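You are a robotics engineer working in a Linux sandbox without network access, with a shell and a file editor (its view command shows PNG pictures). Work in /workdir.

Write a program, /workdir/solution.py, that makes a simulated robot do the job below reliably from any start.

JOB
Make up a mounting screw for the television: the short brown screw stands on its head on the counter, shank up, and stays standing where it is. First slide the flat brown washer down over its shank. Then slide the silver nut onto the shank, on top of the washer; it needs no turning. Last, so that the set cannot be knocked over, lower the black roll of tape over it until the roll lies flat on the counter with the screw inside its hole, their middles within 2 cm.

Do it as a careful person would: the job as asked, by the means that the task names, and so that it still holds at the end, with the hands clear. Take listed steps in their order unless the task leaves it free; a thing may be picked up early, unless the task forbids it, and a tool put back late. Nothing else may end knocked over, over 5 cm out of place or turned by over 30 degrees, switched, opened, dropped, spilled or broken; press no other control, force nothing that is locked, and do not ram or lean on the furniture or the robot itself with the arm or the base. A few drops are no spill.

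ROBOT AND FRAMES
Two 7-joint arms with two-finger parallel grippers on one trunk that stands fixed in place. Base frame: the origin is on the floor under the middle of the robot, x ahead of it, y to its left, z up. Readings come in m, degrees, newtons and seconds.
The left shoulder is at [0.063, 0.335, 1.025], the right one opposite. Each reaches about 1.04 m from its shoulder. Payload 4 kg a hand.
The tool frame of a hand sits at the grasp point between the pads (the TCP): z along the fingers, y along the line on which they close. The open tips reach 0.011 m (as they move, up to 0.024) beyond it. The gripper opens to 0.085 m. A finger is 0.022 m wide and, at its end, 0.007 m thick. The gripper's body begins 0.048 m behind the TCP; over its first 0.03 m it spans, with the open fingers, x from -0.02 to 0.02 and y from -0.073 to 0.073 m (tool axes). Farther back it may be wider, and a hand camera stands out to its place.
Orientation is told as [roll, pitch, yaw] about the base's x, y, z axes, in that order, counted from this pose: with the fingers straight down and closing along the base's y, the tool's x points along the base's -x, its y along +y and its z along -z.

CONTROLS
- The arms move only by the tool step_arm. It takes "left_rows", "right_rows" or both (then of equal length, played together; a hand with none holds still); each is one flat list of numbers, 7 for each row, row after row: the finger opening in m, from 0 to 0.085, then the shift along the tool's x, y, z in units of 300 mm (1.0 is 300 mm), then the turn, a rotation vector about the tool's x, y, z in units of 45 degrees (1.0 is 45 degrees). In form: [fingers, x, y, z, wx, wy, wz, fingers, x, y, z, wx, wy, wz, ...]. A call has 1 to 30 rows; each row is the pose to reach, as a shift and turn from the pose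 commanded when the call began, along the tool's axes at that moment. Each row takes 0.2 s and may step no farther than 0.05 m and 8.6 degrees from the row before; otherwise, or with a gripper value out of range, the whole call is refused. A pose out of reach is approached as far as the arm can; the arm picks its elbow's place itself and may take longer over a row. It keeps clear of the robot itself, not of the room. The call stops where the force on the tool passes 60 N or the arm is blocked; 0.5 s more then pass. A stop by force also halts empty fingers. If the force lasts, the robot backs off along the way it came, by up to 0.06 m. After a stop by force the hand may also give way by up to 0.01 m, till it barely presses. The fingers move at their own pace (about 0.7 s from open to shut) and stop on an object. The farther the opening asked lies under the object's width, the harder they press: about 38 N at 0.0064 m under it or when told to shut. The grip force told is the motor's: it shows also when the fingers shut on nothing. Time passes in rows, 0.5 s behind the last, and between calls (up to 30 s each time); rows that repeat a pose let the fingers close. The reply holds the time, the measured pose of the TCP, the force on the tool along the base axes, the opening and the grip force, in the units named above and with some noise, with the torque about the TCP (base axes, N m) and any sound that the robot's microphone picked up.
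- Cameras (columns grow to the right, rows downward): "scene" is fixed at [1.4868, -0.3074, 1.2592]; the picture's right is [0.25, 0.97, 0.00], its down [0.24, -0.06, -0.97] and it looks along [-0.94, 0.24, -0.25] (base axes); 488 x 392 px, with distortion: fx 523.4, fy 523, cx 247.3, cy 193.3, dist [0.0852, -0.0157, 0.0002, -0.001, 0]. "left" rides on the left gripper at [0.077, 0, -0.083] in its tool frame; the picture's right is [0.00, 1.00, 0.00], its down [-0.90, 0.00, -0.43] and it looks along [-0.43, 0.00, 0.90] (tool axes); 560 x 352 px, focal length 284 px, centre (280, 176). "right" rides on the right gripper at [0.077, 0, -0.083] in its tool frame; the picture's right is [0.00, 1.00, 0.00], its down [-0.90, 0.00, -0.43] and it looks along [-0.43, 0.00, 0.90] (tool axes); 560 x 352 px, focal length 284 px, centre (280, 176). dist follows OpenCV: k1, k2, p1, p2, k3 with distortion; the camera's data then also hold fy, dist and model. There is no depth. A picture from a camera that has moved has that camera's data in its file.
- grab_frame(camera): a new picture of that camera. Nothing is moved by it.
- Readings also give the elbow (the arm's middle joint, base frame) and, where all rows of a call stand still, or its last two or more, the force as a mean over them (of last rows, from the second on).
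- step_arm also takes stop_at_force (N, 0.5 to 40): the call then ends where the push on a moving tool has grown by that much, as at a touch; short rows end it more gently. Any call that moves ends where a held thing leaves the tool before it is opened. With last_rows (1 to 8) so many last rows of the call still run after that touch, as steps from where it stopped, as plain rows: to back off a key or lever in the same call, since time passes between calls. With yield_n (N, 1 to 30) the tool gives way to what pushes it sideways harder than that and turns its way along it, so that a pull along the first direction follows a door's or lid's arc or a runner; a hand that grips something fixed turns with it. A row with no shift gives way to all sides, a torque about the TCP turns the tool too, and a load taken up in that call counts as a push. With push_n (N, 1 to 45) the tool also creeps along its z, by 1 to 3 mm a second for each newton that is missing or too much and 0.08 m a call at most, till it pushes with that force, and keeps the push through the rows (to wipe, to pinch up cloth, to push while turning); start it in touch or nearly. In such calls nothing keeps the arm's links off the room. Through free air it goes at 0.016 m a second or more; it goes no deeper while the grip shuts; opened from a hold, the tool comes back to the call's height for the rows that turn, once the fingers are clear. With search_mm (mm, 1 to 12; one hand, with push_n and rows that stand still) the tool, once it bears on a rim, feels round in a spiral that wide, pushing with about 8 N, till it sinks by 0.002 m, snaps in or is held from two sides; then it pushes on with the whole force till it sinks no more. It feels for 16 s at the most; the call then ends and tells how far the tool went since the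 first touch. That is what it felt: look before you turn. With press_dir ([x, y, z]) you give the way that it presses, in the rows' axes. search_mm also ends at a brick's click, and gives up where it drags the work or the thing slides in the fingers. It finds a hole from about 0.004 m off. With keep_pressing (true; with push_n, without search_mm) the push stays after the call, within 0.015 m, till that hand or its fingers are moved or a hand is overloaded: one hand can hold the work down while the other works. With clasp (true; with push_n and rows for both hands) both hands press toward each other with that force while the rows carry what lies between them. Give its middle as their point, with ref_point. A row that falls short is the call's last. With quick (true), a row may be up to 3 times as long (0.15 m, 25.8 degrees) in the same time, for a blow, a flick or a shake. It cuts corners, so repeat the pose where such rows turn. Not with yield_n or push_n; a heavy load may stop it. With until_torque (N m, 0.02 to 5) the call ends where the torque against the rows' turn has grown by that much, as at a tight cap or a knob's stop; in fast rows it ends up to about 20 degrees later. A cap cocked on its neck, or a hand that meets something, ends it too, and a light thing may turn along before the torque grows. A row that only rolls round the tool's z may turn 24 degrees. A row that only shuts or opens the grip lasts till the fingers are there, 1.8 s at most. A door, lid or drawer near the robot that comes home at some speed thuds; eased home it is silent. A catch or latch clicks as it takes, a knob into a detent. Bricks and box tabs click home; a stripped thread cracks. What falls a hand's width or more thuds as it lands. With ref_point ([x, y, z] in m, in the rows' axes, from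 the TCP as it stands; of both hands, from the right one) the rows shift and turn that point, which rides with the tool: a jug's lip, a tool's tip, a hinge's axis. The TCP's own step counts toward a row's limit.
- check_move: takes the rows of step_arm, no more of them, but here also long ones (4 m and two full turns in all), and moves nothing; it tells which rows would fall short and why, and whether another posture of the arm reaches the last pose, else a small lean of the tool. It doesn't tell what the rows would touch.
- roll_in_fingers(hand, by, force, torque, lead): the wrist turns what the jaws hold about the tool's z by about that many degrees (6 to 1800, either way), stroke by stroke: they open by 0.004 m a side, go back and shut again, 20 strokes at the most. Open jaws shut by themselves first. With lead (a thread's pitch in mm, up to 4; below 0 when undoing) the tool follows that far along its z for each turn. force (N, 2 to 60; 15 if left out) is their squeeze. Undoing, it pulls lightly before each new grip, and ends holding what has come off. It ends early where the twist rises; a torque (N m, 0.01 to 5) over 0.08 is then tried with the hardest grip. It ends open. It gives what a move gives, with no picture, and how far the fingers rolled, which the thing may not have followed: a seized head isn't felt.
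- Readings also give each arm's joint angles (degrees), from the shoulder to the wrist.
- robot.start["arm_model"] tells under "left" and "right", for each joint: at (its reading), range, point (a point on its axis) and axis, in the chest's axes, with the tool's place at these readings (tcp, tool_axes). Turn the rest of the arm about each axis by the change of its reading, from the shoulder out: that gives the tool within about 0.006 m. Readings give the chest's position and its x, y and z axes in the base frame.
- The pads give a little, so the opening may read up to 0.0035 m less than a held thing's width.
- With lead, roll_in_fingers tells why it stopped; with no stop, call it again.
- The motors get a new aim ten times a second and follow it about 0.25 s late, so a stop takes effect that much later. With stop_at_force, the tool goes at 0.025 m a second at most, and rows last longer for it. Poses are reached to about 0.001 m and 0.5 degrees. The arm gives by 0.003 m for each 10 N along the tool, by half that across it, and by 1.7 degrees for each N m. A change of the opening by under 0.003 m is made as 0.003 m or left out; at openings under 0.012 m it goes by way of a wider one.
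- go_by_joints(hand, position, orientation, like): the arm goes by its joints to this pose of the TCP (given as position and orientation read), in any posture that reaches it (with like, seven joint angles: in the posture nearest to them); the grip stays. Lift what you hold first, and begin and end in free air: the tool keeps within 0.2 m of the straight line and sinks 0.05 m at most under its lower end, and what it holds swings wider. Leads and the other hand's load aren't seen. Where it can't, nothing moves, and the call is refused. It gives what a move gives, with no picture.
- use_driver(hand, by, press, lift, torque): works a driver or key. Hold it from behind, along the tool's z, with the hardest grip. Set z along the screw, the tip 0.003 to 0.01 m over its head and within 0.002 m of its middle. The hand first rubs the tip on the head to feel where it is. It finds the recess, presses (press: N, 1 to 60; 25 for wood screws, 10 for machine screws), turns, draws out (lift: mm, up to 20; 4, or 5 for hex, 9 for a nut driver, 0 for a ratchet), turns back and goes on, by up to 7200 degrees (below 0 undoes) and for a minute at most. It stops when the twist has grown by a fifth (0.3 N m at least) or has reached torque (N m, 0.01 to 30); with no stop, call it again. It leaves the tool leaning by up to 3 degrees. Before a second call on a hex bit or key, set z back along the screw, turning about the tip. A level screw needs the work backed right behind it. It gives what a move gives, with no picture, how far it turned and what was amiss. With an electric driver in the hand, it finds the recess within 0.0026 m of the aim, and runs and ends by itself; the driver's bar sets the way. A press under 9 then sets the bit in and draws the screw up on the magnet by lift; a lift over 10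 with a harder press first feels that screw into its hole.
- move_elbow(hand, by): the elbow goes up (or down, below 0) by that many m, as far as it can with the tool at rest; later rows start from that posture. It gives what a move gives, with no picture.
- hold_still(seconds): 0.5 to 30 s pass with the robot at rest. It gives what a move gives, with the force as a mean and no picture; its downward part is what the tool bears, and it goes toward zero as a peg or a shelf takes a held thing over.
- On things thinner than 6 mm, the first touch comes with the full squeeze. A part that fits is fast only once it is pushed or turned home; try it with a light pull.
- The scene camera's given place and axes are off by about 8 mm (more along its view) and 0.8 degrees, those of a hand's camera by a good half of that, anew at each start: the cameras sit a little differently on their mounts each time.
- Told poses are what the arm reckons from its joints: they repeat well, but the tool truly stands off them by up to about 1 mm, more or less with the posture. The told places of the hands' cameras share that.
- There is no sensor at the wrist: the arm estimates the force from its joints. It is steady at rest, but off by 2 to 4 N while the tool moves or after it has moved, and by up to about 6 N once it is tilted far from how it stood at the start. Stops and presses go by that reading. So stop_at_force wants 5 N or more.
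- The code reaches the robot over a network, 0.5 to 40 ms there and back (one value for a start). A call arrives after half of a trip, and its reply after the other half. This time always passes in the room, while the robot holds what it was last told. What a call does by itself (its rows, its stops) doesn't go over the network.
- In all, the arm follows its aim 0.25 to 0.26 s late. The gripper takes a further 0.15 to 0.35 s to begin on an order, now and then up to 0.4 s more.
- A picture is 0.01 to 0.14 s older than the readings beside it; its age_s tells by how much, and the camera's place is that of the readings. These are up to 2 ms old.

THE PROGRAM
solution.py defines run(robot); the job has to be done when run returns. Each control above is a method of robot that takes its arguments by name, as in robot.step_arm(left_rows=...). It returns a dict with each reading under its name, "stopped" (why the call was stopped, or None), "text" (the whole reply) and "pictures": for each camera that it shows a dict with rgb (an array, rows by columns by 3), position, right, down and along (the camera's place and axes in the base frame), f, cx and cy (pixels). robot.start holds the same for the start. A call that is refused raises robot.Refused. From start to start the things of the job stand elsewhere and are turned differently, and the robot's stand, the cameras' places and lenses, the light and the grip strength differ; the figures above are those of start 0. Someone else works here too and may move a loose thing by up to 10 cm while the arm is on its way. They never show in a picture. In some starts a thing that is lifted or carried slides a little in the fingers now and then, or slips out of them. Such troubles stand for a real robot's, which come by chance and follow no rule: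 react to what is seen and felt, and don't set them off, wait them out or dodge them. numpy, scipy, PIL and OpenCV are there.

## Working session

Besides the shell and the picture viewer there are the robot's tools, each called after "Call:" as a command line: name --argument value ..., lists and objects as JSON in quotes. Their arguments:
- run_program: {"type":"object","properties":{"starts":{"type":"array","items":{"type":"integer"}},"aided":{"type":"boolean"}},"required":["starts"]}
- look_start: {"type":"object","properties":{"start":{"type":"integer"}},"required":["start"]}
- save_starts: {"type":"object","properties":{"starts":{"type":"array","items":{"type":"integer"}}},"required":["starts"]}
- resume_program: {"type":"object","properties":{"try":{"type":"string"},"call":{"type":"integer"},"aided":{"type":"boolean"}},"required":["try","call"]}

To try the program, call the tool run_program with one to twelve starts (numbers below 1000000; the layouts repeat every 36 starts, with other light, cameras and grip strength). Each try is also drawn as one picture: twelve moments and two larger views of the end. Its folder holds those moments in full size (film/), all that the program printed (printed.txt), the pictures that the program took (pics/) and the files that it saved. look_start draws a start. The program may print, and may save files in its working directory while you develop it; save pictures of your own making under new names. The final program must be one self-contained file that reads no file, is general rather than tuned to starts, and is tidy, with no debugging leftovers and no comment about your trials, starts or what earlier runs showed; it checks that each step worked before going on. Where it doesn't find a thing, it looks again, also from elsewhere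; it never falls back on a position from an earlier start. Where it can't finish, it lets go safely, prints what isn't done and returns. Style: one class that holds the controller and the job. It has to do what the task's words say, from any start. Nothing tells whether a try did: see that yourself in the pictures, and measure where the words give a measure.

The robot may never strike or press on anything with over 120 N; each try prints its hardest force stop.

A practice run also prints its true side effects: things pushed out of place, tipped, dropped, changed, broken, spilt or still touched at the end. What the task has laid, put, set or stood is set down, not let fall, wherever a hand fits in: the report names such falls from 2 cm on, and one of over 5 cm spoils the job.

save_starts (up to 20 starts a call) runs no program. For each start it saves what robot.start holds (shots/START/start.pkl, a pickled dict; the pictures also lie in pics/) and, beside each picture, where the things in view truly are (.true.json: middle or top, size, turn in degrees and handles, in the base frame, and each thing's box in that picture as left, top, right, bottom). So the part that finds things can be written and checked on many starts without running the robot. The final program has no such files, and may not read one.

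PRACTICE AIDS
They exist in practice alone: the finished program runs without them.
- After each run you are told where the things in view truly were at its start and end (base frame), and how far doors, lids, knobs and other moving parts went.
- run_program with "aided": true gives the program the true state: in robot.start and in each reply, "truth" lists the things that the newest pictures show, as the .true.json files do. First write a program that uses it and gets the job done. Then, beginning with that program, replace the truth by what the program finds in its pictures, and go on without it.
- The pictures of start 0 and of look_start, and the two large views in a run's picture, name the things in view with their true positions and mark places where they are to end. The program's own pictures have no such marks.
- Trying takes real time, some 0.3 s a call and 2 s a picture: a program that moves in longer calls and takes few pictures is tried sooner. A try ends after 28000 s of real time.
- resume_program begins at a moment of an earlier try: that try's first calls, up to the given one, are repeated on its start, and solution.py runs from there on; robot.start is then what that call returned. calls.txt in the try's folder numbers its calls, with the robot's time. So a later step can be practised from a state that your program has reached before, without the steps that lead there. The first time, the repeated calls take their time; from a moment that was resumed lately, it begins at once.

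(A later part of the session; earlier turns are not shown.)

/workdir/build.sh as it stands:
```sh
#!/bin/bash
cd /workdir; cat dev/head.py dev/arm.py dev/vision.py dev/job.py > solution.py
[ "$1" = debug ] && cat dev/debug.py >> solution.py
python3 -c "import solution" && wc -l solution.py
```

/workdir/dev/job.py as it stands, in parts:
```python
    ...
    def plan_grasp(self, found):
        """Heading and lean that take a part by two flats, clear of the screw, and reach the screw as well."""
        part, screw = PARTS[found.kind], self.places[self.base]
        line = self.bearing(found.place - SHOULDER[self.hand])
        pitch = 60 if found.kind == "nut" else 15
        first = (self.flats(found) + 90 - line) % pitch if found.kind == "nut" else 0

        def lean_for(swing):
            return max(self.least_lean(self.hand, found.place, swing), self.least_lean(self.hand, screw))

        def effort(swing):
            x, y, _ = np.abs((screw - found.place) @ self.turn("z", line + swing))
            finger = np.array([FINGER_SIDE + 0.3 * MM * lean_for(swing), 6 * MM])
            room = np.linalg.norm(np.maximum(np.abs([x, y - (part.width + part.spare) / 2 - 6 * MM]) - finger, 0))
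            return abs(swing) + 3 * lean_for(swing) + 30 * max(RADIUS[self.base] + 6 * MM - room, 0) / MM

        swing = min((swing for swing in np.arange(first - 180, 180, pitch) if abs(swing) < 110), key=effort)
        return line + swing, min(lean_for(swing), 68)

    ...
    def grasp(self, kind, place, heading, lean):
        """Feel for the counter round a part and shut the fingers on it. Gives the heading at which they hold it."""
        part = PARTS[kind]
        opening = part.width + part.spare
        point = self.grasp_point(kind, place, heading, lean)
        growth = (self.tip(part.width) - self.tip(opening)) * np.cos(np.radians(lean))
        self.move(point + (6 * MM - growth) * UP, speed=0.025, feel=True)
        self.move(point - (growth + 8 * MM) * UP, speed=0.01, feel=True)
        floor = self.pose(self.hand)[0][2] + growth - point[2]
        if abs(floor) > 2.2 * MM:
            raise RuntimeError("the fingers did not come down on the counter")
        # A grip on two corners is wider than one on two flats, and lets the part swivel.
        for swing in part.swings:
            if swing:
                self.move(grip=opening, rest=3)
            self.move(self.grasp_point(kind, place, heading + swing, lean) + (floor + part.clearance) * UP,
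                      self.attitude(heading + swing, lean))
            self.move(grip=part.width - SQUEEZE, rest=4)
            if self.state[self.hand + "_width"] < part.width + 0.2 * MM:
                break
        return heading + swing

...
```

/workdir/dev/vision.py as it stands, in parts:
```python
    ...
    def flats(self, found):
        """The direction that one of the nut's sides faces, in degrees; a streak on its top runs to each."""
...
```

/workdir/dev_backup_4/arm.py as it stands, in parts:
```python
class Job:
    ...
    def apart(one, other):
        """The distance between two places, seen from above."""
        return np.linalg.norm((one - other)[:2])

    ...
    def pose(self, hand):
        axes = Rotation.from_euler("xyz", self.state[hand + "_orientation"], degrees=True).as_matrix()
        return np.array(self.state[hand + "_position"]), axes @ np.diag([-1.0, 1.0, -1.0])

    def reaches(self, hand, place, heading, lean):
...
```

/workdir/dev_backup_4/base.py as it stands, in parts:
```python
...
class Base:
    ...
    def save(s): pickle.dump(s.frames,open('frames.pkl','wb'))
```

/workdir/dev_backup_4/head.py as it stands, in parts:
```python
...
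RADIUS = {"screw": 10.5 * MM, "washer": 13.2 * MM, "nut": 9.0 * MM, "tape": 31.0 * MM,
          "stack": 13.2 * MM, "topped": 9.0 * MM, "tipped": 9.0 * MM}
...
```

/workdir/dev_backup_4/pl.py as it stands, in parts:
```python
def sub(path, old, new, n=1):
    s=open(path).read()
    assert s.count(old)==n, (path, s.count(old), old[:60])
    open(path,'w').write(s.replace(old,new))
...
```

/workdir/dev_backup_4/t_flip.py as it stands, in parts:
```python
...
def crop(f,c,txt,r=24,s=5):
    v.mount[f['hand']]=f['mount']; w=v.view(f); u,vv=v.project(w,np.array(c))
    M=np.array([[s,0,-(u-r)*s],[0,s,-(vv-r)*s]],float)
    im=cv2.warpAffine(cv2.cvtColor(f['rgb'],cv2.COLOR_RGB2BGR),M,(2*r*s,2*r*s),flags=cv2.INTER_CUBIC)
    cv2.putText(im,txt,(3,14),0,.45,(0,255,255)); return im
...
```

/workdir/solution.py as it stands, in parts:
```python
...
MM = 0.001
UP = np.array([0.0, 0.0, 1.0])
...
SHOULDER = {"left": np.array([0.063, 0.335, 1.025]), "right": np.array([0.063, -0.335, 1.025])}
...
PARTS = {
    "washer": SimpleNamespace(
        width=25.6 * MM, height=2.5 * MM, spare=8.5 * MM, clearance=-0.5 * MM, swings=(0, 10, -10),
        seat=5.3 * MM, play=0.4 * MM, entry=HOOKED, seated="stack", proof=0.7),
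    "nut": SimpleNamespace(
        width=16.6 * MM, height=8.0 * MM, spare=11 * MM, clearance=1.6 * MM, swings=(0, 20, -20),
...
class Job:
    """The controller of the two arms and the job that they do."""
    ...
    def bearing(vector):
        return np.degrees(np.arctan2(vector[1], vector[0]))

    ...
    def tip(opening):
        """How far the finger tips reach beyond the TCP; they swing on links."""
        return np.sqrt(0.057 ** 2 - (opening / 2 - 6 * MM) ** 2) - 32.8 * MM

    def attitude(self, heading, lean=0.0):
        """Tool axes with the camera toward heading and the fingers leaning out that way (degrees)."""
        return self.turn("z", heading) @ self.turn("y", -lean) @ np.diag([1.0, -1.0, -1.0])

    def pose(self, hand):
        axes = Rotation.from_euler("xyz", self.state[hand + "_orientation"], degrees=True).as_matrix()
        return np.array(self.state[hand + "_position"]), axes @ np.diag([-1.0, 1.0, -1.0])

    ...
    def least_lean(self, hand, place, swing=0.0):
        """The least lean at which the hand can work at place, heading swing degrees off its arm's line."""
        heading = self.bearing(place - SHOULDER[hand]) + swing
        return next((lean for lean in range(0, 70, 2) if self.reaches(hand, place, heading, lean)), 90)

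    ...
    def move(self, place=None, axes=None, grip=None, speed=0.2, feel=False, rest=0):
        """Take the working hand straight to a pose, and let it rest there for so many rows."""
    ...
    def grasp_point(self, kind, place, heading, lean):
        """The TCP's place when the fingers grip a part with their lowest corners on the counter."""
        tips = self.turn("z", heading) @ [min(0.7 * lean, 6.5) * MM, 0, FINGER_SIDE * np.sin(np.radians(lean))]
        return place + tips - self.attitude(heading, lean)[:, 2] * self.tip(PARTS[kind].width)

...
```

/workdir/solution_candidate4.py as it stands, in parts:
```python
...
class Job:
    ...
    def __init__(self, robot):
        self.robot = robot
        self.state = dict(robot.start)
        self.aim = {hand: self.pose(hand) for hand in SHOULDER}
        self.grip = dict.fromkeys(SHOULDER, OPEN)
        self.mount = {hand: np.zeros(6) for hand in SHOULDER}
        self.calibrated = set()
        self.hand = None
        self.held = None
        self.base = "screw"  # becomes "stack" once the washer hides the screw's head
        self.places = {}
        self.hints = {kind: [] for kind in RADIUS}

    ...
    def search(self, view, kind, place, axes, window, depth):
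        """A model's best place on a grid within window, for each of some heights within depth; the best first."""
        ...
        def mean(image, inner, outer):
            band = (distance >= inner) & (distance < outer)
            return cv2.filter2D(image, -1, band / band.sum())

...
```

View /workdir/runs/050_start1062/film.png

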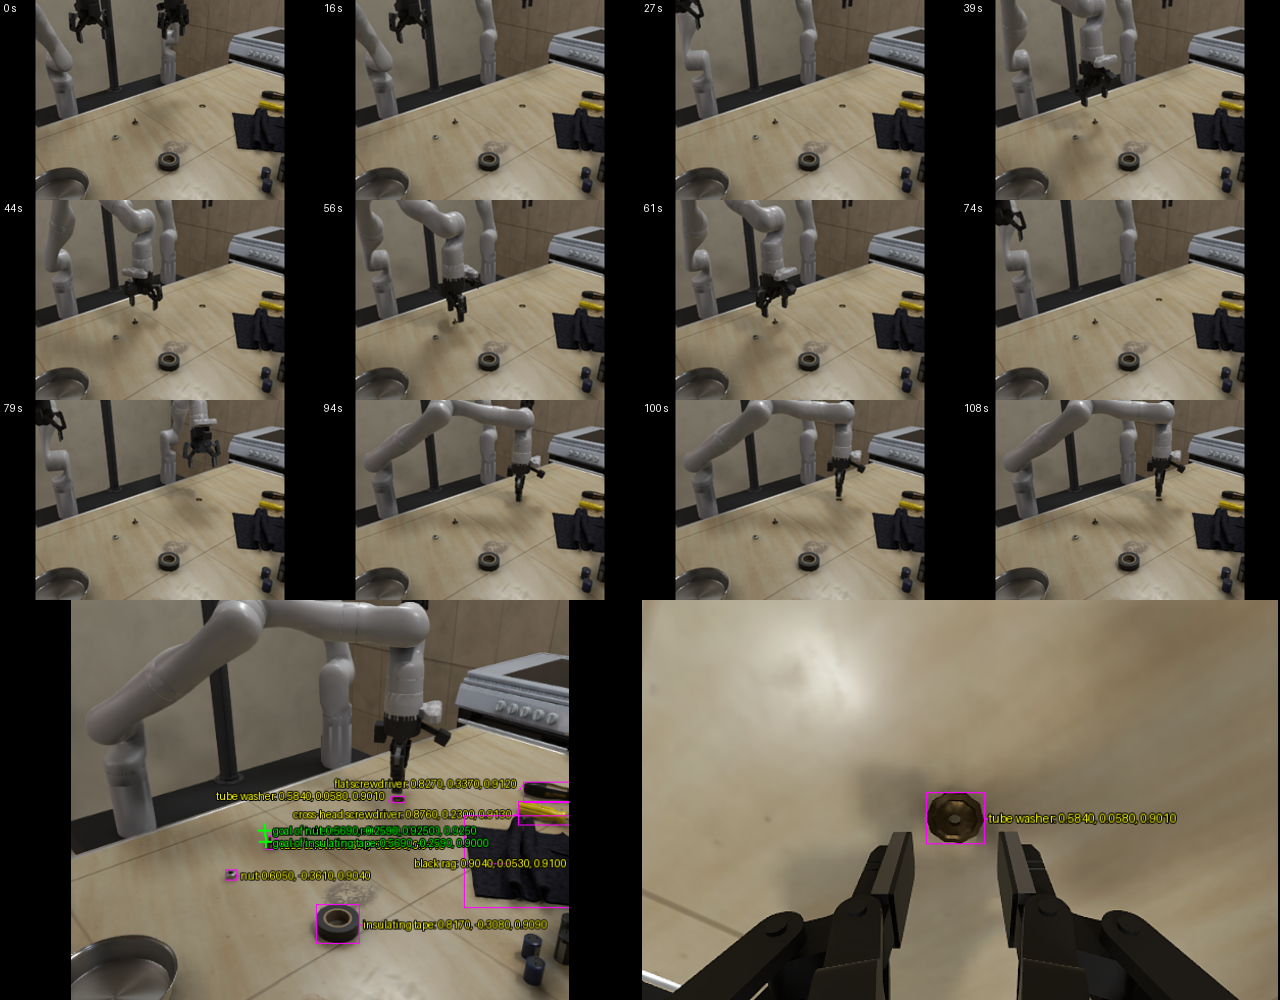

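```bash
cd /workdir; python3 -c "
from PIL import Image
ims=[Image.open(f'runs/050_start1062/pics/{n}_right.png').crop((180,120,380,300)).resize((600,540),Image.LANCZOS) for n in ('070','075')]
m=Image.new('RGB',(1200,540))
for i,im in enumerate(ims): m.paste(im,(600*i,0))
m.save('/tmp/c.png')"; cat runs/050_start1062/pics/075_right.json; cat runs/049_start1062/printed.txt | head -20; cat dev/vision.py
```

```text
{"position": [0.646, 0.1048, 1.008], "right": [0.6034, -0.7975, -0.0006], "down": [-0.72, -0.5452, 0.4294], "along": [-0.3428, -0.2587, -0.9031], "f": 284.3, "cx": 280.0, "cy": 176.0, "age_s": 0.031}washer: it is no longer where it was
washer: the fingers did not come down on the counter
washer: the fingers did not come down on the counter
washer: the fingers did not come down on the counter
washer: the fingers did not come down on the counter
washer: the fingers did not come down on the counter
washer: the fingers did not come down on the counter
washer: the fingers did not come down on the counter
washer: the fingers did not come down on the counter
washer: the fingers did not come down on the counter
washer: the fingers did not come down on the counter
washer: the fingers did not come down on the counter
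Not done: washer, nut, tape not in place; no way was found to bring the washer onto the screw

    # ------------------------------------------------------------------ pictures

    def make_view(self, hand, picture, place, axes, gap):
        """Bundle a hand camera's picture with the pose and the opening that the tool had for it."""
        image = cv2.GaussianBlur(picture["rgb"].astype(np.float32), (0, 0), 0.6)
        red, blue = image[::4, ::4, 0], image[::4, ::4, 2]
        bright = red >= np.median(red)
        return SimpleNamespace(
            hand=hand, image=image, place=place, axes=axes, gap=gap, f=picture["f"],
            centre=np.array([picture["cx"], picture["cy"]]) - 0.5,
            tint=float(np.median(blue[bright] / (red[bright] + 1))))

    def camera(self, view, mount=None):
        """Place and axes of the camera; mount is its shift (m) and turn (rad) on the hand."""
        mount = self.mount[view.hand] if mount is None else mount
        return (view.place + view.axes @ (MOUNT_PLACE + mount[:3]),
                view.axes @ MOUNT_AXES @ Rotation.from_rotvec(mount[3:]).as_matrix())

    def project(self, view, points, mount=None):
        eye, axes = self.camera(view, mount)
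        local = (points - eye) @ axes
        return local[..., :2] / np.maximum(local[..., 2:], 1e-3) * view.f + view.centre

    def in_sight(self, view, points):
        """Which points lie within the picture and not behind a finger."""
        pixels = self.project(view, points)
        seen = ((pixels > 3) & (pixels < np.array(view.image.shape[1::-1]) - 4)).all(-1)
        eye = MOUNT_PLACE + self.mount[view.hand][:3]
        rays = (points - view.place) @ view.axes - eye
        for side in (FINGER_SIDE, 0.0, -FINGER_SIDE):
            share = np.minimum((eye[0] - side) / np.maximum(-rays[..., :1], 1e-6), 1)
            x, y, z = np.moveaxis(eye + share * rays, -1, 0)
            beyond = np.abs(y) - view.gap / 2
            seen &= (x > FINGER_SIDE + MM) | (z > self.tip(view.gap) + 2 * MM) | (beyond < -MM) | (beyond > 0.03)
        return seen

    @staticmethod
    def sample(image, pixels):
        flat = pixels.reshape(-1, pixels.shape[-2], 2).astype(np.float32)
        colours = cv2.remap(image, flat, None, cv2.INTER_LINEAR, borderMode=cv2.BORDER_REPLICATE)
        return colours.reshape(pixels.shape[:-1] + (3,))

    @staticmethod
    def model(kind, eye, tint):
        """The edges that a part shows to an eye, in mm from the middle of its underside.

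        Each is (points, which of them show, the colour change on crossing outward).
        """
        angle = np.arange(90) * 2 * np.pi / 90
        bearing = np.arctan2(eye[1], eye[0])
        facing, aside = np.cos(angle - bearing), np.abs(np.sin(angle - bearing))
        everywhere = np.ones(angle.size, bool)
        off_brown = np.array([-0.35 * tint, 0.0, 1.0]) * 2.3
        off_grey = np.array([tint, 0.0, -1.0]) * 3.0
        lighter = np.full(3, 0.4)

        def ring(radius, near, far):
            wall_shows = facing * np.hypot(eye[0], eye[1]) > radius
            return np.c_[radius * np.cos(angle), radius * np.sin(angle), np.where(wall_shows, near, far)]

        def not_behind(radius, half_width):
            return (facing > 0) | (radius * aside > half_width)

        def shank():
            side = np.array([-np.sin(bearing), np.cos(bearing), 0.0]) * 2.5
            rise = np.linspace(8.0, 20.5, 14)[:, None] * UP
            for points in (rise[::-1] - side, rise + side):
                behind = points + (points - eye) * ((points[:, 2] - 5.33) / (eye[2] - points[:, 2]))[:, None]
                yield points, np.hypot(behind[:, 0], behind[:, 1]) > 11.5, off_brown

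        rim = 13.16 + 0.305 * np.cos(10 * angle)
        if kind == "washer":
            return [(ring(rim, 0.4, 1.8), everywhere, off_brown),
                    (ring(2.8, 2.5, 0.5)[::3], (aside < 0.8)[::3], -off_brown)]
        if kind == "stack":
            return [(ring(rim, 0.4, 1.8) + UP * PARTS["washer"].seat / MM, not_behind(rim, 8.0), off_brown)]
        if kind == "screw":
            head = 10.46 + 0.23 * np.cos(10 * angle)
            return [(ring(head, 3.76, 5.33), not_behind(head, 4.0), off_brown), *shank()]
        hexagon, bore = ring(8.5 + 0.4 * np.cos(6 * angle), 7.6, 7.6), ring(4.1, 8.0, 8.0)
        on_washer = UP * PARTS["nut"].seat / MM
        if kind == "nut":
            return [(hexagon, everywhere, off_grey), (bore, everywhere, 0.3 * lighter - off_grey)]
        if kind == "topped":
            return [(hexagon + on_washer, everywhere, (off_grey - lighter) / 2),
                    (bore + on_washer, everywhere, lighter)]
        if kind == "tipped":  # of its sides only the uppermost looks silver; the others mirror the counter
            square = np.c_[np.sin(angle), np.cos(angle)]
            square /= np.abs(square).max(1, keepdims=True)
            upper_side = np.c_[np.full(angle.size, -8.3), 4.6 * square[:, 0], 4.0 + 3.7 * square[:, 1]]
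            return [(upper_side, everywhere, off_grey), (bore[::2], everywhere[::2], lighter)]
        return [(ring(31.0, 0.5, 19.0), everywhere, lighter), (ring(20.45, 19.0, 19.0), everywhere, -lighter)]

    def trace(self, view, kind, place, axes):
        """The model's edge points in sight, with their pixels, normals and colour changes; None if few are."""
        eye = axes.T @ (self.camera(view)[0] - place) / MM
        rows = []
        for points, shown, change in self.model(kind, eye, view.tint):
            pixels = self.project(view, place + points * MM @ axes.T)
            along = np.gradient(pixels, axis=0)
            normals = np.c_[-along[:, 1], along[:, 0]] / (np.hypot(*along.T)[:, None] + 1e-9)
            rows.append(np.c_[points * MM, pixels, normals, np.tile(change, (len(points), 1))][shown])
        rows = np.vstack(rows)
        seen = self.in_sight(view, place + rows[:, :3] @ axes.T)
        return np.split(rows[seen], [3, 5, 7], axis=1) if seen.mean() > 0.55 else None

    def contrast(self, view, pixels, normals, change):
        """The colour step across the normals, and the same measured against the brightness there."""
        outer = self.sample(view.image, pixels + 0.75 * normals)
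        inner = self.sample(view.image, pixels - 0.75 * normals)
        step = ((outer - inner) * change).sum(-1)
        return step, step / ((outer + inner).mean(-1) / 2 + 20)

    def merit(self, view, pixels, normals, change):
        return np.tanh(self.contrast(view, pixels, normals, change)[1] / 0.25).mean(-1)

    def find_edges(self, view, pixels, normals, change, reach):
        """For each model point, how far along its normal the picture's edge lies, and how strong it is."""
        offsets = np.arange(-reach - 0.5, reach + 0.51, 0.25)
        step, strength = self.contrast(view, pixels + offsets[:, None, None] * normals, normals, change)
        columns = np.arange(len(pixels))
        best = np.argmax((strength * (1 - 0.3 * (offsets[:, None] / reach) ** 2))[1:-1], axis=0) + 1
        for _ in range(3):
            climb = np.argmax([step[best + k, columns] for k in (-1, 0, 1)], axis=0) - 1
            best = np.clip(best + climb, 1, len(offsets) - 2)
        low, top, high = (step[best + k, columns] for k in (-1, 0, 1))
        between = np.clip((high - low) / (2 * np.maximum(2 * top - low - high, 1e-6)), -1, 1)
        return offsets[best] + 0.25 * between, strength[best, columns]

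    def search(self, view, kind, place, axes, window, depth):
        """A model's best place on a grid within window, for each of some heights within depth; the best first."""
        edges = self.trace(view, kind, place, axes)
        if not edges:
            return [place]
        pixels, normals, change = (column[::2] for column in edges[1:])
        eye = self.camera(view)[0]
        scale = view.f / np.linalg.norm(place - eye)
        stride = min(1.2 * MM, 1.2 / scale)
        steps = np.arange(-(window // stride), window // stride + 1) * stride
        places = place + np.stack(np.meshgrid(steps, steps, 0.0), -1).reshape(-1, 3)
        zoom_step = 1.5 / (RADIUS[kind] * scale)
        count = round(depth / (eye[2] - place[2]) / zoom_step)
        zooms = 1 + np.arange(-count, count + 1) * zoom_step
        middles, outline = self.project(view, places)[:, None], pixels - self.project(view, place)
        merits = np.array([self.merit(view, middles + outline * zoom, normals, change) for zoom in zooms])
        return (eye + (places[merits.argmax(1)] - eye) / zooms[:, None])[np.argsort(-merits.max(1))]

    def fit(self, view, kind, place, axes=np.eye(3), window=4 * MM, depth=0.0, tilt=0.0):
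        """Fit a part's model to a picture, starting within window of place.

        It may also rise or sink by about depth (m) and tip by about tilt (rad).
        The score is the share of its edges that were found; a fit at the wrong scale loses it.
        """
        starts = self.search(view, kind, place, axes, window, depth)
        fits = [self.refine(view, kind, start, axes, depth, tilt) for start in starts]
        for found in fits:
            found.score *= np.exp(-((found.place[2] - place[2]) / (self.camera(view)[0][2] - place[2]) / 0.2) ** 6)
        return self.best(fits)

    @staticmethod
    def best(fits):
        return max(fits, key=lambda found: found.score, default=SimpleNamespace(score=0.0))

    def refine(self, view, kind, place, axes, depth, tilt):
        """Draw a model's edges onto those of the picture that lie near them."""
        result = SimpleNamespace(kind=kind, view=view, place=place, axes=axes, score=0.0)
        scale = view.f / np.linalg.norm(place - self.camera(view)[0])
        freedom = np.array([1.0, 1.0, depth, tilt, tilt, 1.0, BLEED])
        total = np.zeros(7)
        for stage, reach in enumerate((3.0, 2.0, 1.5, 1.25, 1.0, 2.0)):
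            if stage == 1 and kind in LOBES:
                turns = [axes @ self.turn("z", 360 / LOBES[kind] * k / 8) for k in range(8)]
                traces = [self.trace(view, kind, place, turned) for turned in turns]
                axes = turns[np.argmax([self.merit(view, *edges[1:]) if edges else -1 for edges in traces])]
            edges = self.trace(view, kind, place, axes)
            if not edges:
                return result
            points, pixels, normals, change = edges
            darker = -np.sign(change.sum(1))
            offset, strength = self.find_edges(
                view, pixels + (darker * total[6] * BLEED)[:, None] * normals, normals, change, reach)
            hits = np.clip(strength / 0.06 - 0.5, 0, 1) * (np.abs(offset) < 0.5 + 0.2 * MM * scale)
            found = SimpleNamespace(kind=kind, view=view, place=place, axes=axes, score=float(hits.mean()))
            arms = points @ axes.T
            motions = [np.broadcast_to(a, arms.shape) for a in np.eye(3)] + [np.cross(a, arms) for a in np.eye(3)]
            slopes = [((self.project(view, place + arms + 1e-5 * m) - pixels) * normals).sum(1) / 1e-5 for m in motions]
            slopes = np.array(slopes + [darker]).T * freedom
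            step = np.zeros(7)
            for _ in range(4):
                weight = np.clip(strength / 0.2, 0, 1) / (1 + ((offset - slopes @ step) / (0.3 * reach)) ** 2) ** 2
                weighted = slopes.T * weight
                step = np.linalg.solve(weighted @ slopes + np.eye(7), weighted @ offset - total)
            total += step
            place = place + (step * freedom)[:3]
            axes = Rotation.from_rotvec((step * freedom)[3:6]).as_matrix() @ axes
        return found

    def candidates(self, view, kind, standing=False):
        """Places where the picture shows a spot of the part's colour and size, as it lies flat or stands on edge."""
        height = {"screw": 5, "stack": 7, "washer": 1, "nut": 8, "tape": 15}[kind] * MM
        eye, axes = self.camera(view)
        extent = min(1.4 * (eye[2] - COUNTER), 0.45)
        middle = eye + axes[:, 2] * (COUNTER - eye[2]) / axes[2, 2]
        # The picture is redrawn from above, with ten cells to the part's radius.
        steps = np.arange(-extent, extent, RADIUS[kind] / 10)
        level = COUNTER + (15 * MM if standing else height)
        grid = np.stack(np.broadcast_arrays(middle[0] + steps[:, None], middle[1] + steps, level), -1)
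        top = self.sample(view.image, self.project(view, grid))
        ground = cv2.medianBlur(np.clip(top, 0, 255).astype(np.uint8), 55).astype(np.float32)
        red, _, blue = np.moveaxis(np.log((top + 8) / (ground + 8)), -1, 0)
        if kind == "nut":
            likeness = np.clip((blue - red) / 0.2, -1, 1)
        elif kind == "tape":
            likeness = np.clip(-red / 0.7, 0, 1) - np.clip((red - blue) / 0.3, 0, 1)
        else:
            likeness = np.minimum(np.clip(-blue / 0.6, 0, 1), np.clip((red - blue) / 0.15, 0, 1))
        distance = np.hypot(*np.mgrid[-17:18, -17:18])

        def mean(image, inner, outer):
            band = (distance >= inner) & (distance < outer)
            return cv2.filter2D(image, -1, band / band.sum())

        body = (0, 4.5) if standing else (6.5, 9.5) if kind in ("tape", "stack") else (3, 9.5)
        response = mean(likeness, *body) - mean(np.abs(likeness), 12, 17)
        if kind == "nut" and not standing:
            response = response / 2 + np.minimum(mean(blue, 5.5, 8.5) - mean(blue, 0, 3.5), 1) / 2
        near, far = TAPE_AREA if kind == "tape" else PARTS_AREA
        response *= self.in_sight(view, grid) & ((grid[..., :2] > near) & (grid[..., :2] < far)).all(-1)
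        peaks = (response == cv2.dilate(response, np.ones((15, 15)))) & (response > 0.12)
        return [np.r_[place[:2], COUNTER] for place in grid[peaks][np.argsort(-response[peaks])[:5]]]

    def fit_on_counter(self, view, kind, place, window):
        """Fit a part that lies on the counter, which a camera that is not calibrated may see too near or too far."""
        found = self.fit(view, kind, place, window=window, depth=2 * MM if view.hand in self.calibrated else 20 * MM)
        if kind == "screw" and found.score > 0.3:  # the washer has the outline of the screw's head, only larger
            eye = self.camera(view)[0]
            beneath = eye + (found.place - eye) * (COUNTER - eye[2]) / (found.place[2] - eye[2])
            found.score *= self.fit_on_counter(view, "washer", beneath, 5 * MM).score < max(0.7, found.score - 0.12)
        found.place = np.r_[found.place[:2], COUNTER]
        return found

    def flats(self, found):
        """The direction that one of the nut's sides faces, in degrees; a streak on its top runs to each."""
        angle = np.arange(120) * 2 * np.pi / 120
        circle = np.c_[np.cos(angle), np.sin(angle), np.zeros(120)]
        circles = np.array([radius * circle + 7.9 * UP for radius in (5.5, 6.2, 6.9, 7.4)])
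        shade = np.log(self.sample(found.view.image, self.project(found.view, found.place + circles * MM)) + 20)
        shade = shade.mean((0, 2))
        streaks = np.abs(2 * shade - np.roll(shade, 4) - np.roll(shade, -4))
        return np.degrees(np.angle(streaks @ np.exp(6j * angle))) / 6

    def detect(self, view, kind):
        """Fits of the part at the picture's candidates, the best first."""
        fits = [self.fit_on_counter(view, kind, place, 0.3 * RADIUS[kind]) for place in self.candidates(view, kind)]
        return sorted(fits, key=lambda found: -found.score)

    def fit_tilted(self, view, kind, middle, axes, window, tilt=0.0):
        """Fit a part in any attitude, given by its middle; its two faces are alike, so the one in view is on top."""
        if axes[:, 2] @ (self.camera(view)[0] - middle) < 0:
            axes = axes @ self.turn("x", 180)
        half = axes[:, 2] * PARTS[kind].height / 2
        model = "tipped" if kind == "nut" and abs(axes[2, 2]) < 0.1 else kind
        found = self.fit(view, model, middle - half, axes, window, depth=0.01 * tilt, tilt=tilt * (model == kind))
        found.middle = found.place + found.axes[:, 2] * PARTS[kind].height / 2
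        return found

    def fit_fallen(self, views, kind, spot):
        """The pose on which pictures from several sides agree best, for a part that fell near spot.

        It may lie or stand on the counter or on the screw's head, lean on the screw, or hang on its tip.
        """
        part, screw = PARTS[kind], self.places[self.base]
        starts = []
        for tilt, step in ((0, 360), (18, 30), (38, 30), (60, 30), (76, 30), (90, 20)):
            for direction in range(0, 180 if tilt == 90 else 360, step):
                axes = self.turn("z", direction) @ self.turn("y", tilt)
                middle = spot + (part.width * np.sin(np.radians(tilt)) + part.height * axes[2, 2]) / 2 * UP
                starts.append((middle, axes, RADIUS[kind] + 18 * MM))
                if self.apart(spot, screw) < 20 * MM:
                    starts.append((middle + part.seat * UP, axes, 15 * MM) if tilt == 0 or tilt > 70 else
                                  (screw + (SHANK_TOP + part.height / 2 - 2 * MM) * UP, axes, 6 * MM))
        guesses = []
        for view in views:
            sight = self.camera(view)[0] - spot
            fits = [self.fit_tilted(view, kind, *start, tilt=0.1) for start in starts
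                    if abs(start[1][:, 2] @ sight) > 0.25 * np.linalg.norm(sight)]
            # What seems to be in the very place of the screw is the screw.
            fits = [found for found in fits
                    if self.apart(found.middle, screw) > 7 * MM or found.middle[2] > COUNTER + 16 * MM]
            guesses += sorted(fits, key=lambda found: -found.score)[:4]
        for guess in guesses:
            guess.score = np.mean([self.fit_tilted(view, kind, guess.middle, guess.axes, 0).score for view in views])
        return self.best(guesses)

    def free_spot(self, view, kind):
        """The place beside the screw, and not toward the counter's edge, where a picture shows the barest counter."""
        disc = np.mgrid[-12:13, -12:13, 0:1].reshape(3, -1).T / 12
        disc = disc[np.linalg.norm(disc, axis=1) <= 1] * (RADIUS[kind] + 12 * MM)

        def clutter(spot):
            shade = np.log(self.sample(view.image, self.project(view, spot + disc)) + 20)
            return shade.std(0).mean() - 0.3 * self.in_sight(view, spot + disc).mean()

        away = [self.turn("z", direction) @ [RADIUS[kind] + 34 * MM, 0, 0] for direction in range(-90, 91, 30)]
        return min(self.places[self.base] + away, key=clutter)
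```

View /tmp/c.png

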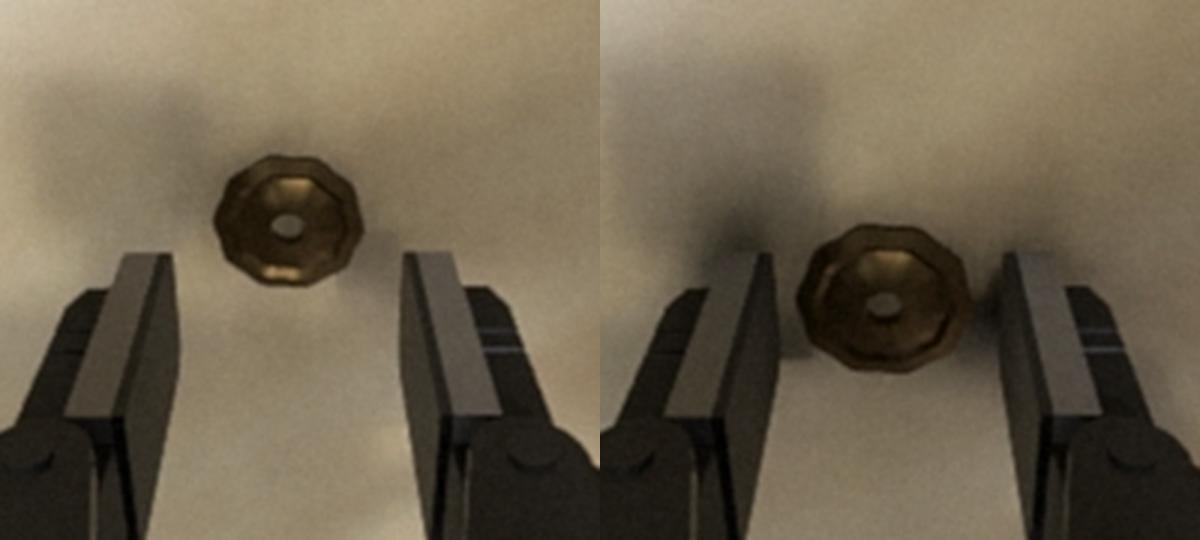

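```bash
cd /workdir; cat dev/debug.py; ls runs/*/log.txt | wc -l; grep -h -i -m3 "floor" runs/03[0-9]*/log.txt | head -20; grep -l "did not come down" runs/*/printed.txt | tr '\n' ' '
```

```text
import pickle,traceback
def run(robot):
    np.set_printoptions(suppress=True,precision=2,linewidth=220)
    j=Job(robot); views=[]; log=open('log.txt','w'); ctx=[]; last={}
    def L(*a): print(f"{j.state['t']:6.1f}",'  '*len(ctx),*a,file=log,flush=True)
    gf=robot.grab_frame
    moves=[]
    def rec(name,k):
        r=getattr(robot,name)(**k); moves.append((name,k,{a:b for a,b in r.items() if a not in ('pictures','truth')},'/'.join(ctx),j.hand)); return r
    class R:
        start=robot.start; Refused=robot.Refused
        def __getattr__(s,n): return getattr(robot,n)
        def step_arm(s,**k): return rec('step_arm',k)
        def go_by_joints(s,**k): return rec('go_by_joints',k)
        def hold_still(s,**k): return rec('hold_still',k)
        def grab_frame(s,camera):
            r=gf(camera=camera); p,A=j.pose(camera)
            views.append(dict(r['pictures'][camera],p=p,R=A,hand=camera,width=j.state[camera+'_width'],truth=r.get('truth',[]),tag='/'.join(ctx),mount=j.mount[camera].copy(),held=j.held and dict(vars(j.held)),t=j.state['t']))
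            T={t['name'].split()[-1]:(t['centre'],t.get('tilt')) for t in r.get('truth',[]) if t['name'].split()[-1] in RADIUS}
            ch={k:v for k,v in T.items() if last.get(k)!=v}; last.update(T)
            L('PIC',len(views)-1,camera,ch or ''); return r
    j.robot=R()
    def wrap(name,show=None,quiet=False):
        f=getattr(j,name)
        def g(*a,**k):
            if not quiet: L(name,*[x for x in a if isinstance(x,(str,np.ndarray))]); ctx.append(name)
            try: r=f(*a,**k)
            finally:
                if not quiet: ctx.pop()
            if show: show(r,*a,**k)
            return r
        setattr(j,name,g)
    for n in ('find','locate','lay_flat','find_standing','find_fallen','inspect','pick','take_aim','thread','put_back','release','look_over','park'): wrap(n)
    wrap('is_seated',lambda r,*a:L('seated',r))
    wrap('calibrate',lambda r:L('mount',j.mount[j.hand][:3]*1000,np.degrees(j.mount[j.hand][3:]),j.places[j.base]*1000))
    wrap('plan_grasp',lambda r,f:L('grasp',j.hand,np.array(r)),True)
    wrap('hold_as',lambda r,f:L('held',j.held.place*1000,'tilt',np.degrees(f.axes[:2,2]),'w',j.state[j.hand+'_width'],j.state[j.hand+'_grasp_force']),True)
    wrap('note',lambda r,v,ks:L('hints',{k:[(round(float(h.score),2),h.place[:2].round(3).tolist()) for h in j.hints[k]] for k in ks}),True)
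    wrap('detect',quiet=True); det=j.detect; mute=[0]
    def det2(*a):
        mute[0]=1
        try: return det(*a)
        finally: mute[0]=0
    j.detect=det2
    fa=j.fit_fallen
    def fa2(*a):
        mute[0]=1
        try: r=fa(*a)
        finally: mute[0]=0
        L('fallen none') if not r.score else L('fallen',r.kind,round(r.score,2),(r.middle-j.places[j.base])*1000,'tilt',round(j.slant(r.axes)),'dir',round(j.bearing(r.axes[:,2]))); return r
    j.fit_fallen=fa2
    wrap('fit',lambda r,*a,**k:mute[0] or L('fit',r.kind,r.place*1000,round(r.score,2)),True)
    fo=j.follow
    def follow(poses,feel=False):
        h=j.hand; place=poses[-1][0]; held=j.held
        try: fo(poses,feel)
        finally:
            r=j.state['stopped']
            if r or feel or 'enter' in ctx or np.linalg.norm(j.pose(h)[0]-place)>.003 or (held and not j.held):
                L('move',(j.pose(h)[0]-place)*1000, 'part-screw' if j.held else '',(j.held_pose()[0]-j.places[j.base])*1000 if j.held else '',j.state[h+'_wrist_force'],j.state[h+'_width'],(r or '')[:90])
    j.follow=follow
    wrap('grasp',lambda r,*a:L('gripped',round(r-a[2]),j.state[j.hand+'_width'],j.state[j.hand+'_wrist_force']))
    wrap('enter',lambda r,*a:L('entered',r))
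    import builtins
    globals()['print']=lambda *a,**k:(builtins.print(*a,**k),None if k else L('***',*a))
    try: j.work()
    except Exception: traceback.print_exc(); L(traceback.format_exc())
    pickle.dump(views,open('frames.pkl','wb')); pickle.dump(moves,open('moves.pkl','wb'))
176
runs/049_start1062/printed.txt 
```

```bash
cd /workdir; cat > dev/floors.py <<'EOF'
import glob,re,numpy as np
np.set_printoptions(suppress=True,precision=2,linewidth=200)
rows=[]
for f in sorted(glob.glob('runs/*/log.txt')):
    n=int(f.split('/')[1][:3])
    if n<15: continue
    L=open(f).read().split('\n')
    kind=None;hand=None
    for i,l in enumerate(L):
        m=re.match(r'\s*[\d.]+\s+grasp (left|right) \[(.*)\]',l)
        if m: hand=m[1]; hl=[float(x) for x in m[2].split()]
        m=re.match(r'\s*[\d.]+\s+grasp (washer|nut|tape) \[(.*)\]',l)
        if m:
            kind=m[1]; pl=[float(x) for x in m[2].split()]
            mv=[re.search(r'move \[(.*?)\]',x) for x in L[i+1:i+3]]
            if all(mv):
                z=float(mv[1][1].split()[2])-8
                rows.append((f.split('/')[1],kind,hand,pl[0],pl[1],hl[0],hl[1],z))
for k in ('washer','nut','tape'):
    z=np.array([r[-1] for r in rows if r[1]==k]); print(k,len(z),z.mean().round(2),z.std().round(2),np.percentile(z,[0,2,10,50,90,98,100]))
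for r in sorted(rows,key=lambda r:-abs(r[-1]))[:25]: print(r)
import pickle; pickle.dump(rows,open('/tmp/floors.pkl','wb'))
EOF
python3 dev/floors.py
```

```text
washer 311 -0.12 0.98 [-4.59 -4.1  -0.42  0.08  0.48  0.78  0.98]
nut 221 -0.35 1.26 [-4.36 -4.26 -0.96  0.02  0.44  0.7   0.94]
tape 133 -0.38 1.04 [-4.42 -4.14 -0.88 -0.22  0.43  0.92  1.23]
('018_start18', 'washer', 'right', 0.63, 0.03, 32.39, 2.0, -4.59)
('018_start18', 'washer', 'right', 0.63, 0.02, 32.1, 2.0, -4.49)
('018_start17', 'tape', 'right', 0.87, -0.27, 4.44, 26.0, -4.42)
('018_start18', 'washer', 'right', 0.57, -0.28, -69.04, 0.0, -4.42)
('018_start18', 'nut', 'right', 0.61, -0.36, -1.38, 0.0, -4.359999999999999)
('018_start18', 'nut', 'right', 0.6, -0.36, 1.93, 0.0, -4.359999999999999)
('018_start18', 'nut', 'right', 0.6, -0.36, 4.13, 0.0, -4.359999999999999)
('018_start16', 'tape', 'right', 0.84, -0.1, 16.48, 26.0, -4.32)
('018_start17', 'nut', 'right', 0.43, -0.17, 3.34, 0.0, -4.26)
('018_start18', 'nut', 'right', 0.6, -0.36, -0.23, 0.0, -4.26)
('018_start18', 'nut', 'right', 0.6, -0.36, 3.86, 0.0, -4.26)
('018_start18', 'nut', 'right', 0.6, -0.36, 4.79, 0.0, -4.26)
('018_start17', 'washer', 'right', 0.57, -0.1, 25.12, 0.0, -4.220000000000001)
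('018_start31', 'washer', 'left', 0.6, 0.16, -17.58, 0.0, -4.220000000000001)
('018_start27', 'nut', 'left', 0.47, -0.23, -81.04, 6.0, -4.18)
('018_start5', 'tape', 'right', 0.67, -0.38, -3.95, 0.0, -4.17)
('018_start17', 'nut', 'right', 0.49, -0.21, 16.82, 0.0, -4.16)
('018_start17', 'nut', 'right', 0.48, -0.21, 16.95, 0.0, -4.16)
('018_start18', 'nut', 'right', 0.6, -0.36, -2.47, 0.0, -4.16)
('018_start18', 'nut', 'right', 0.6, -0.36, 4.35, 0.0, -4.16)
('018_start17', 'washer', 'right', 0.57, -0.1, 25.12, 0.0, -4.12)
('018_start31', 'washer', 'left', 0.6, 0.16, -17.75, 0.0, -4.12)
('018_start31', 'tape', 'right', 0.73, -0.27, 5.55, 16.0, -4.12)
('018_start7', 'tape', 'right', 0.82, -0.31, 1.6, 16.0, -4.12)
('018_start16', 'nut', 'right', 0.39, -0.22, 6.19, 0.0, -4.0600000000000005)
```

```bash
cd /workdir; ./build.sh; cat >> solution.py <<'EOF'
def run(robot):
    np.set_printoptions(suppress=True,precision=2,linewidth=200)
    j=Job(robot); j.hand='right'; j.places['screw']=np.array([.569,-.259,.9])
    part=PARTS['washer']; j.grip['right']=part.width+part.spare
    for x,y,sw in ((.584,.058,0),(.584,.058,60),(.584,.058,-60),(.584,.10,0),(.54,.058,0),(.625,.058,0),(.584,.01,0),(.55,-.08,0),(.5,-.18,0),(.42,-.3,0),(.42,0,0)):
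        w=np.array([x,y,.9]); heading=j.bearing(w-SHOULDER['right'])+sw; lean=j.least_lean('right',w,sw)
        point=j.grasp_point('washer',w,heading,lean); growth=(j.tip(part.width)-j.tip(part.width+part.spare))*np.cos(np.radians(lean))
        j.move(point+28*MM*UP,j.attitude(heading,lean),rest=2)
        j.move(point+(6*MM-growth)*UP,speed=.025,feel=True)
        j.move(point-(growth+8*MM)*UP,speed=.01,feel=True)
        print(x,y,sw,lean,(j.pose('right')[0]+growth*UP-point)*1e3,j.state['right_wrist_force'],j.state['right_moment'],j.state['right_joint angles'],bool(j.state['stopped']))
        j.move(point+28*MM*UP,rest=0)
EOF
```

```text
955 solution.py
```

Call:
resume_program --try "049_start1062" --call 56 --aided true

```text
start 1062: the program ran to its end; ended at 157 s after 44 calls; force stops 0; side effects: none; picture: runs/051_start1062/film.png
truly, at the start (base frame, m): tube washer middle [0.633, 0.027, 0.901], turned -155.0 degrees; tube screw middle [0.569, -0.259, 0.911], turned -90.0 degrees; nut middle [0.605, -0.361, 0.904], turned -4.0 degrees; insulating tape middle [0.817, -0.308, 0.909], turned -79.0 degrees; counter front strip top [0.51, -0.025, 0.9], turned -90.0 degrees
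truly, at the end (base frame, m): tube washer middle [0.584, 0.058, 0.901], turned -147.0 degrees; tube screw middle [0.569, -0.259, 0.911], turned -90.0 degrees; nut middle [0.605, -0.361, 0.904], turned -4.0 degrees; insulating tape middle [0.817, -0.308, 0.909], turned -79.0 degrees; counter front strip top [0.51, -0.025, 0.9], turned -90.0 degrees
0.584 0.058 0 0 [ 0.5  -0.1   3.28] [0.6, -0.4, -0.4] [0.06, 0.13, -0.02] [28.4, 56.2, -25.8, 42.0, 21.2, 85.0, -8.2] True
0.584 0.058 60 0 [0.7  0.4  3.08] [-1.0, -0.8, 0.7] [-0.01, -0.12, 0.09] [26.5, 57.5, -33.7, 41.8, 28.3, 86.2, 48.7] True
0.584 0.058 -60 0 [0.4  0.4  3.28] [0.2, -2.1, 0.5] [0.18, -0.03, 0.12] [32.0, 54.5, -13.5, 42.8, 11.0, 83.3, -64.2] True
0.584 0.1 0 2 [1.16 0.03 3.41] [-0.2, -1.1, 1.6] [0.15, 0.03, 0.08] [33.6, 58.9, -21.5, 35.0, 18.6, 86.1, -6.1] True
0.54 0.058 0 0 [0.7  0.2  3.08] [-0.5, -0.8, 0.5] [-0.03, 0.09, -0.05] [30.0, 49.6, -22.0, 55.0, 17.1, 77.9, -9.1] True
0.625 0.058 0 4 [0.37 0.75 3.27] [-0.4, -1.2, 0.9] [0.14, -0.03, 0.11] [29.0, 57.8, -19.5, 36.9, 16.8, 82.7, -5.9] True
0.584 0.01 0 0 [0.   0.7  3.18] [-1.2, 0.1, 0.7] [-0.06, -0.14, 0.1] [25.4, 50.4, -19.5, 52.8, 15.4, 78.7, -7.8] True
0.55 -0.08 0 0 [0.5  0.8  2.88] [-0.3, -1.2, 0.6] [-0.06, 0.0, -0.02] [16.8, 39.7, -18.9, 73.9, 12.9, 68.3, -9.1] True
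0.5 -0.18 0 0 [-0.2   1.1   2.58] [-0.9, -1.7, 1.4] [0.17, -0.13, 0.11] [7.3, 29.0, -17.4, 93.0, 9.9, 59.4, -8.1] True
0.42 -0.3 0 0 [-0.4   0.2   1.98] [-0.5, 0.0, 0.8] [0.03, -0.12, -0.03] [-5.8, 16.4, -13.0, 112.3, 4.5, 51.7, -4.0] True
0.42 0 0 0 [0.2  1.2  2.78] [-1.2, -2.1, 0.7] [0.13, -0.22, 0.04] [27.5, 33.0, -24.0, 87.6, 14.6, 62.5, -11.8] True
```

```bash
cd /workdir; cat dev/pl.py; cat > /tmp/p.py <<'EOF'
exec(open('/workdir/dev/pl.py').read())
sub(A,'''        self.state = dict(robot.start)
''','''        self.state = dict(robot.start)
        self.sag = dict.fromkeys(SHOULDER, 0.0)  # how much lower each tool is than its arm reckons
''') if 'self.state = dict(robot.start)' in open(A).read() else sub(H,'''        self.state = dict(robot.start)
''','''        self.state = dict(robot.start)
        self.sag = dict.fromkeys(SHOULDER, 0.0)  # how much lower each tool is than its arm reckons
''')
EOF
grep -n "self.state = dict\|self.hints = " dev/*.py | grep -v debug
```

```text
def sub(path, old, new, n=1):
    s=open(path).read()
    assert s.count(old)==n, (path, s.count(old), old[:60])
    open(path,'w').write(s.replace(old,new))
def between(path, a, b, new):
    s=open(path).read()
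    assert s.count(a)==1 and s.count(b)==1, (path,a,b,s.count(a),s.count(b))
    i,j=s.index(a),s.index(b)
    open(path,'w').write(s[:i]+new+s[j:])
H,A,V,J='dev/head.py','dev/arm.py','dev/vision.py','dev/job.py'
dev/arm.py:8:        self.state = dict(robot.start)
dev/arm.py:17:        self.hints = {kind: [] for kind in RADIUS}
dev/arm_old.py:8:        self.state = dict(robot.start)
```

```bash
cd /workdir; cat > /tmp/p.py <<'EOF'
exec(open('/workdir/dev/pl.py').read())
sub(A,'''        self.state = dict(robot.start)
''','''        self.state = dict(robot.start)
        self.sag = dict.fromkeys(SHOULDER, 0.0)  # how much lower each tool is than its arm reckons
''')
sub(A,'''        self.hints = {kind: [] for kind in RADIUS}
''','''        self.hints = {kind: [] for kind in RADIUS}
        self.balks = dict.fromkeys(PARTS, 0)  # how often the fingers missed the counter round each part
''')
sub(A,'''        return np.array(self.state[hand + "_position"]), axes @ np.diag([-1.0, 1.0, -1.0])
''','''        return self.state[hand + "_position"] - self.sag[hand] * UP, axes @ np.diag([-1.0, 1.0, -1.0])

    def correct_height(self, error):
        """Allow for an error in the working arm's height; the calibration of its camera is void then."""
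        place, axes = self.aim[self.hand]
        self.sag[self.hand] += error
        self.aim[self.hand] = place - error * UP, axes
        self.calibrated.discard(self.hand)
''')
sub(J,'''        first = (self.flats(found) + 90 - line) % pitch if found.kind == "nut" else 0
''','''        first = (self.flats(found) + 90 - line) % pitch if found.kind == "nut" else 0
        liked = (0, 0, 60, -60)[self.balks[found.kind] % 4]  # something may lie in the fingers' way
''')
sub(J,'''            return abs(swing) + 3 * lean_for(swing) + 30 * max(RADIUS[self.base] + 6 * MM - room, 0) / MM
''','''            return abs(swing - liked) + 3 * lean_for(swing) + 30 * max(RADIUS[self.base] + 6 * MM - room, 0) / MM
''')
sub(J,'''        if abs(floor) > 2.2 * MM:
            raise RuntimeError("the fingers did not come down on the counter")
''','''        beside_screw = self.apart(place, self.places[self.base]) < RADIUS[kind] + 35 * MM
        if abs(floor) > (2.2 if beside_screw else 1.5) * MM:
            self.balks[kind] += 1
            if abs(floor) < 6 * MM and not beside_screw:  # if it was not the counter, the next touch undoes this
                self.correct_height(floor)
            raise RuntimeError("the fingers did not meet the counter where it was expected")
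''')
EOF
python3 /tmp/p.py && ./build.sh debug && awk 'length>120' dev/head.py dev/arm.py dev/vision.py dev/job.py; python3 -c "import ast;ast.parse(open('solution.py').read())"
```

```text
1039 solution.py
```

Call:
run_program --starts '[1062]' --aided true

```text
start 1062: the program ran to its end; ended at 372 s after 257 calls; force stops 0; side effects: none; picture: runs/052_start1062/film.png
truly, at the start (base frame, m): tube washer middle [0.633, 0.027, 0.901], turned -155.0 degrees; tube screw middle [0.569, -0.259, 0.911], turned -90.0 degrees; nut middle [0.605, -0.361, 0.904], turned -4.0 degrees; insulating tape middle [0.817, -0.308, 0.909], turned -79.0 degrees; counter front strip top [0.51, -0.025, 0.9], turned -90.0 degrees
truly, at the end (base frame, m): nut middle [0.572, -0.258, 0.913], turned 9.0 degrees; insulating tape middle [0.57, -0.258, 0.909], turned -64.0 degrees; counter front strip top [0.51, -0.025, 0.9], turned -90.0 degrees
washer: the fingers did not meet the counter where it was expected
washer: it slipped out of the fingers
washer: it slipped out of the fingers
tape: it slipped out of the fingers
Done: washer and nut are on the screw, and the tape lies round it.
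```

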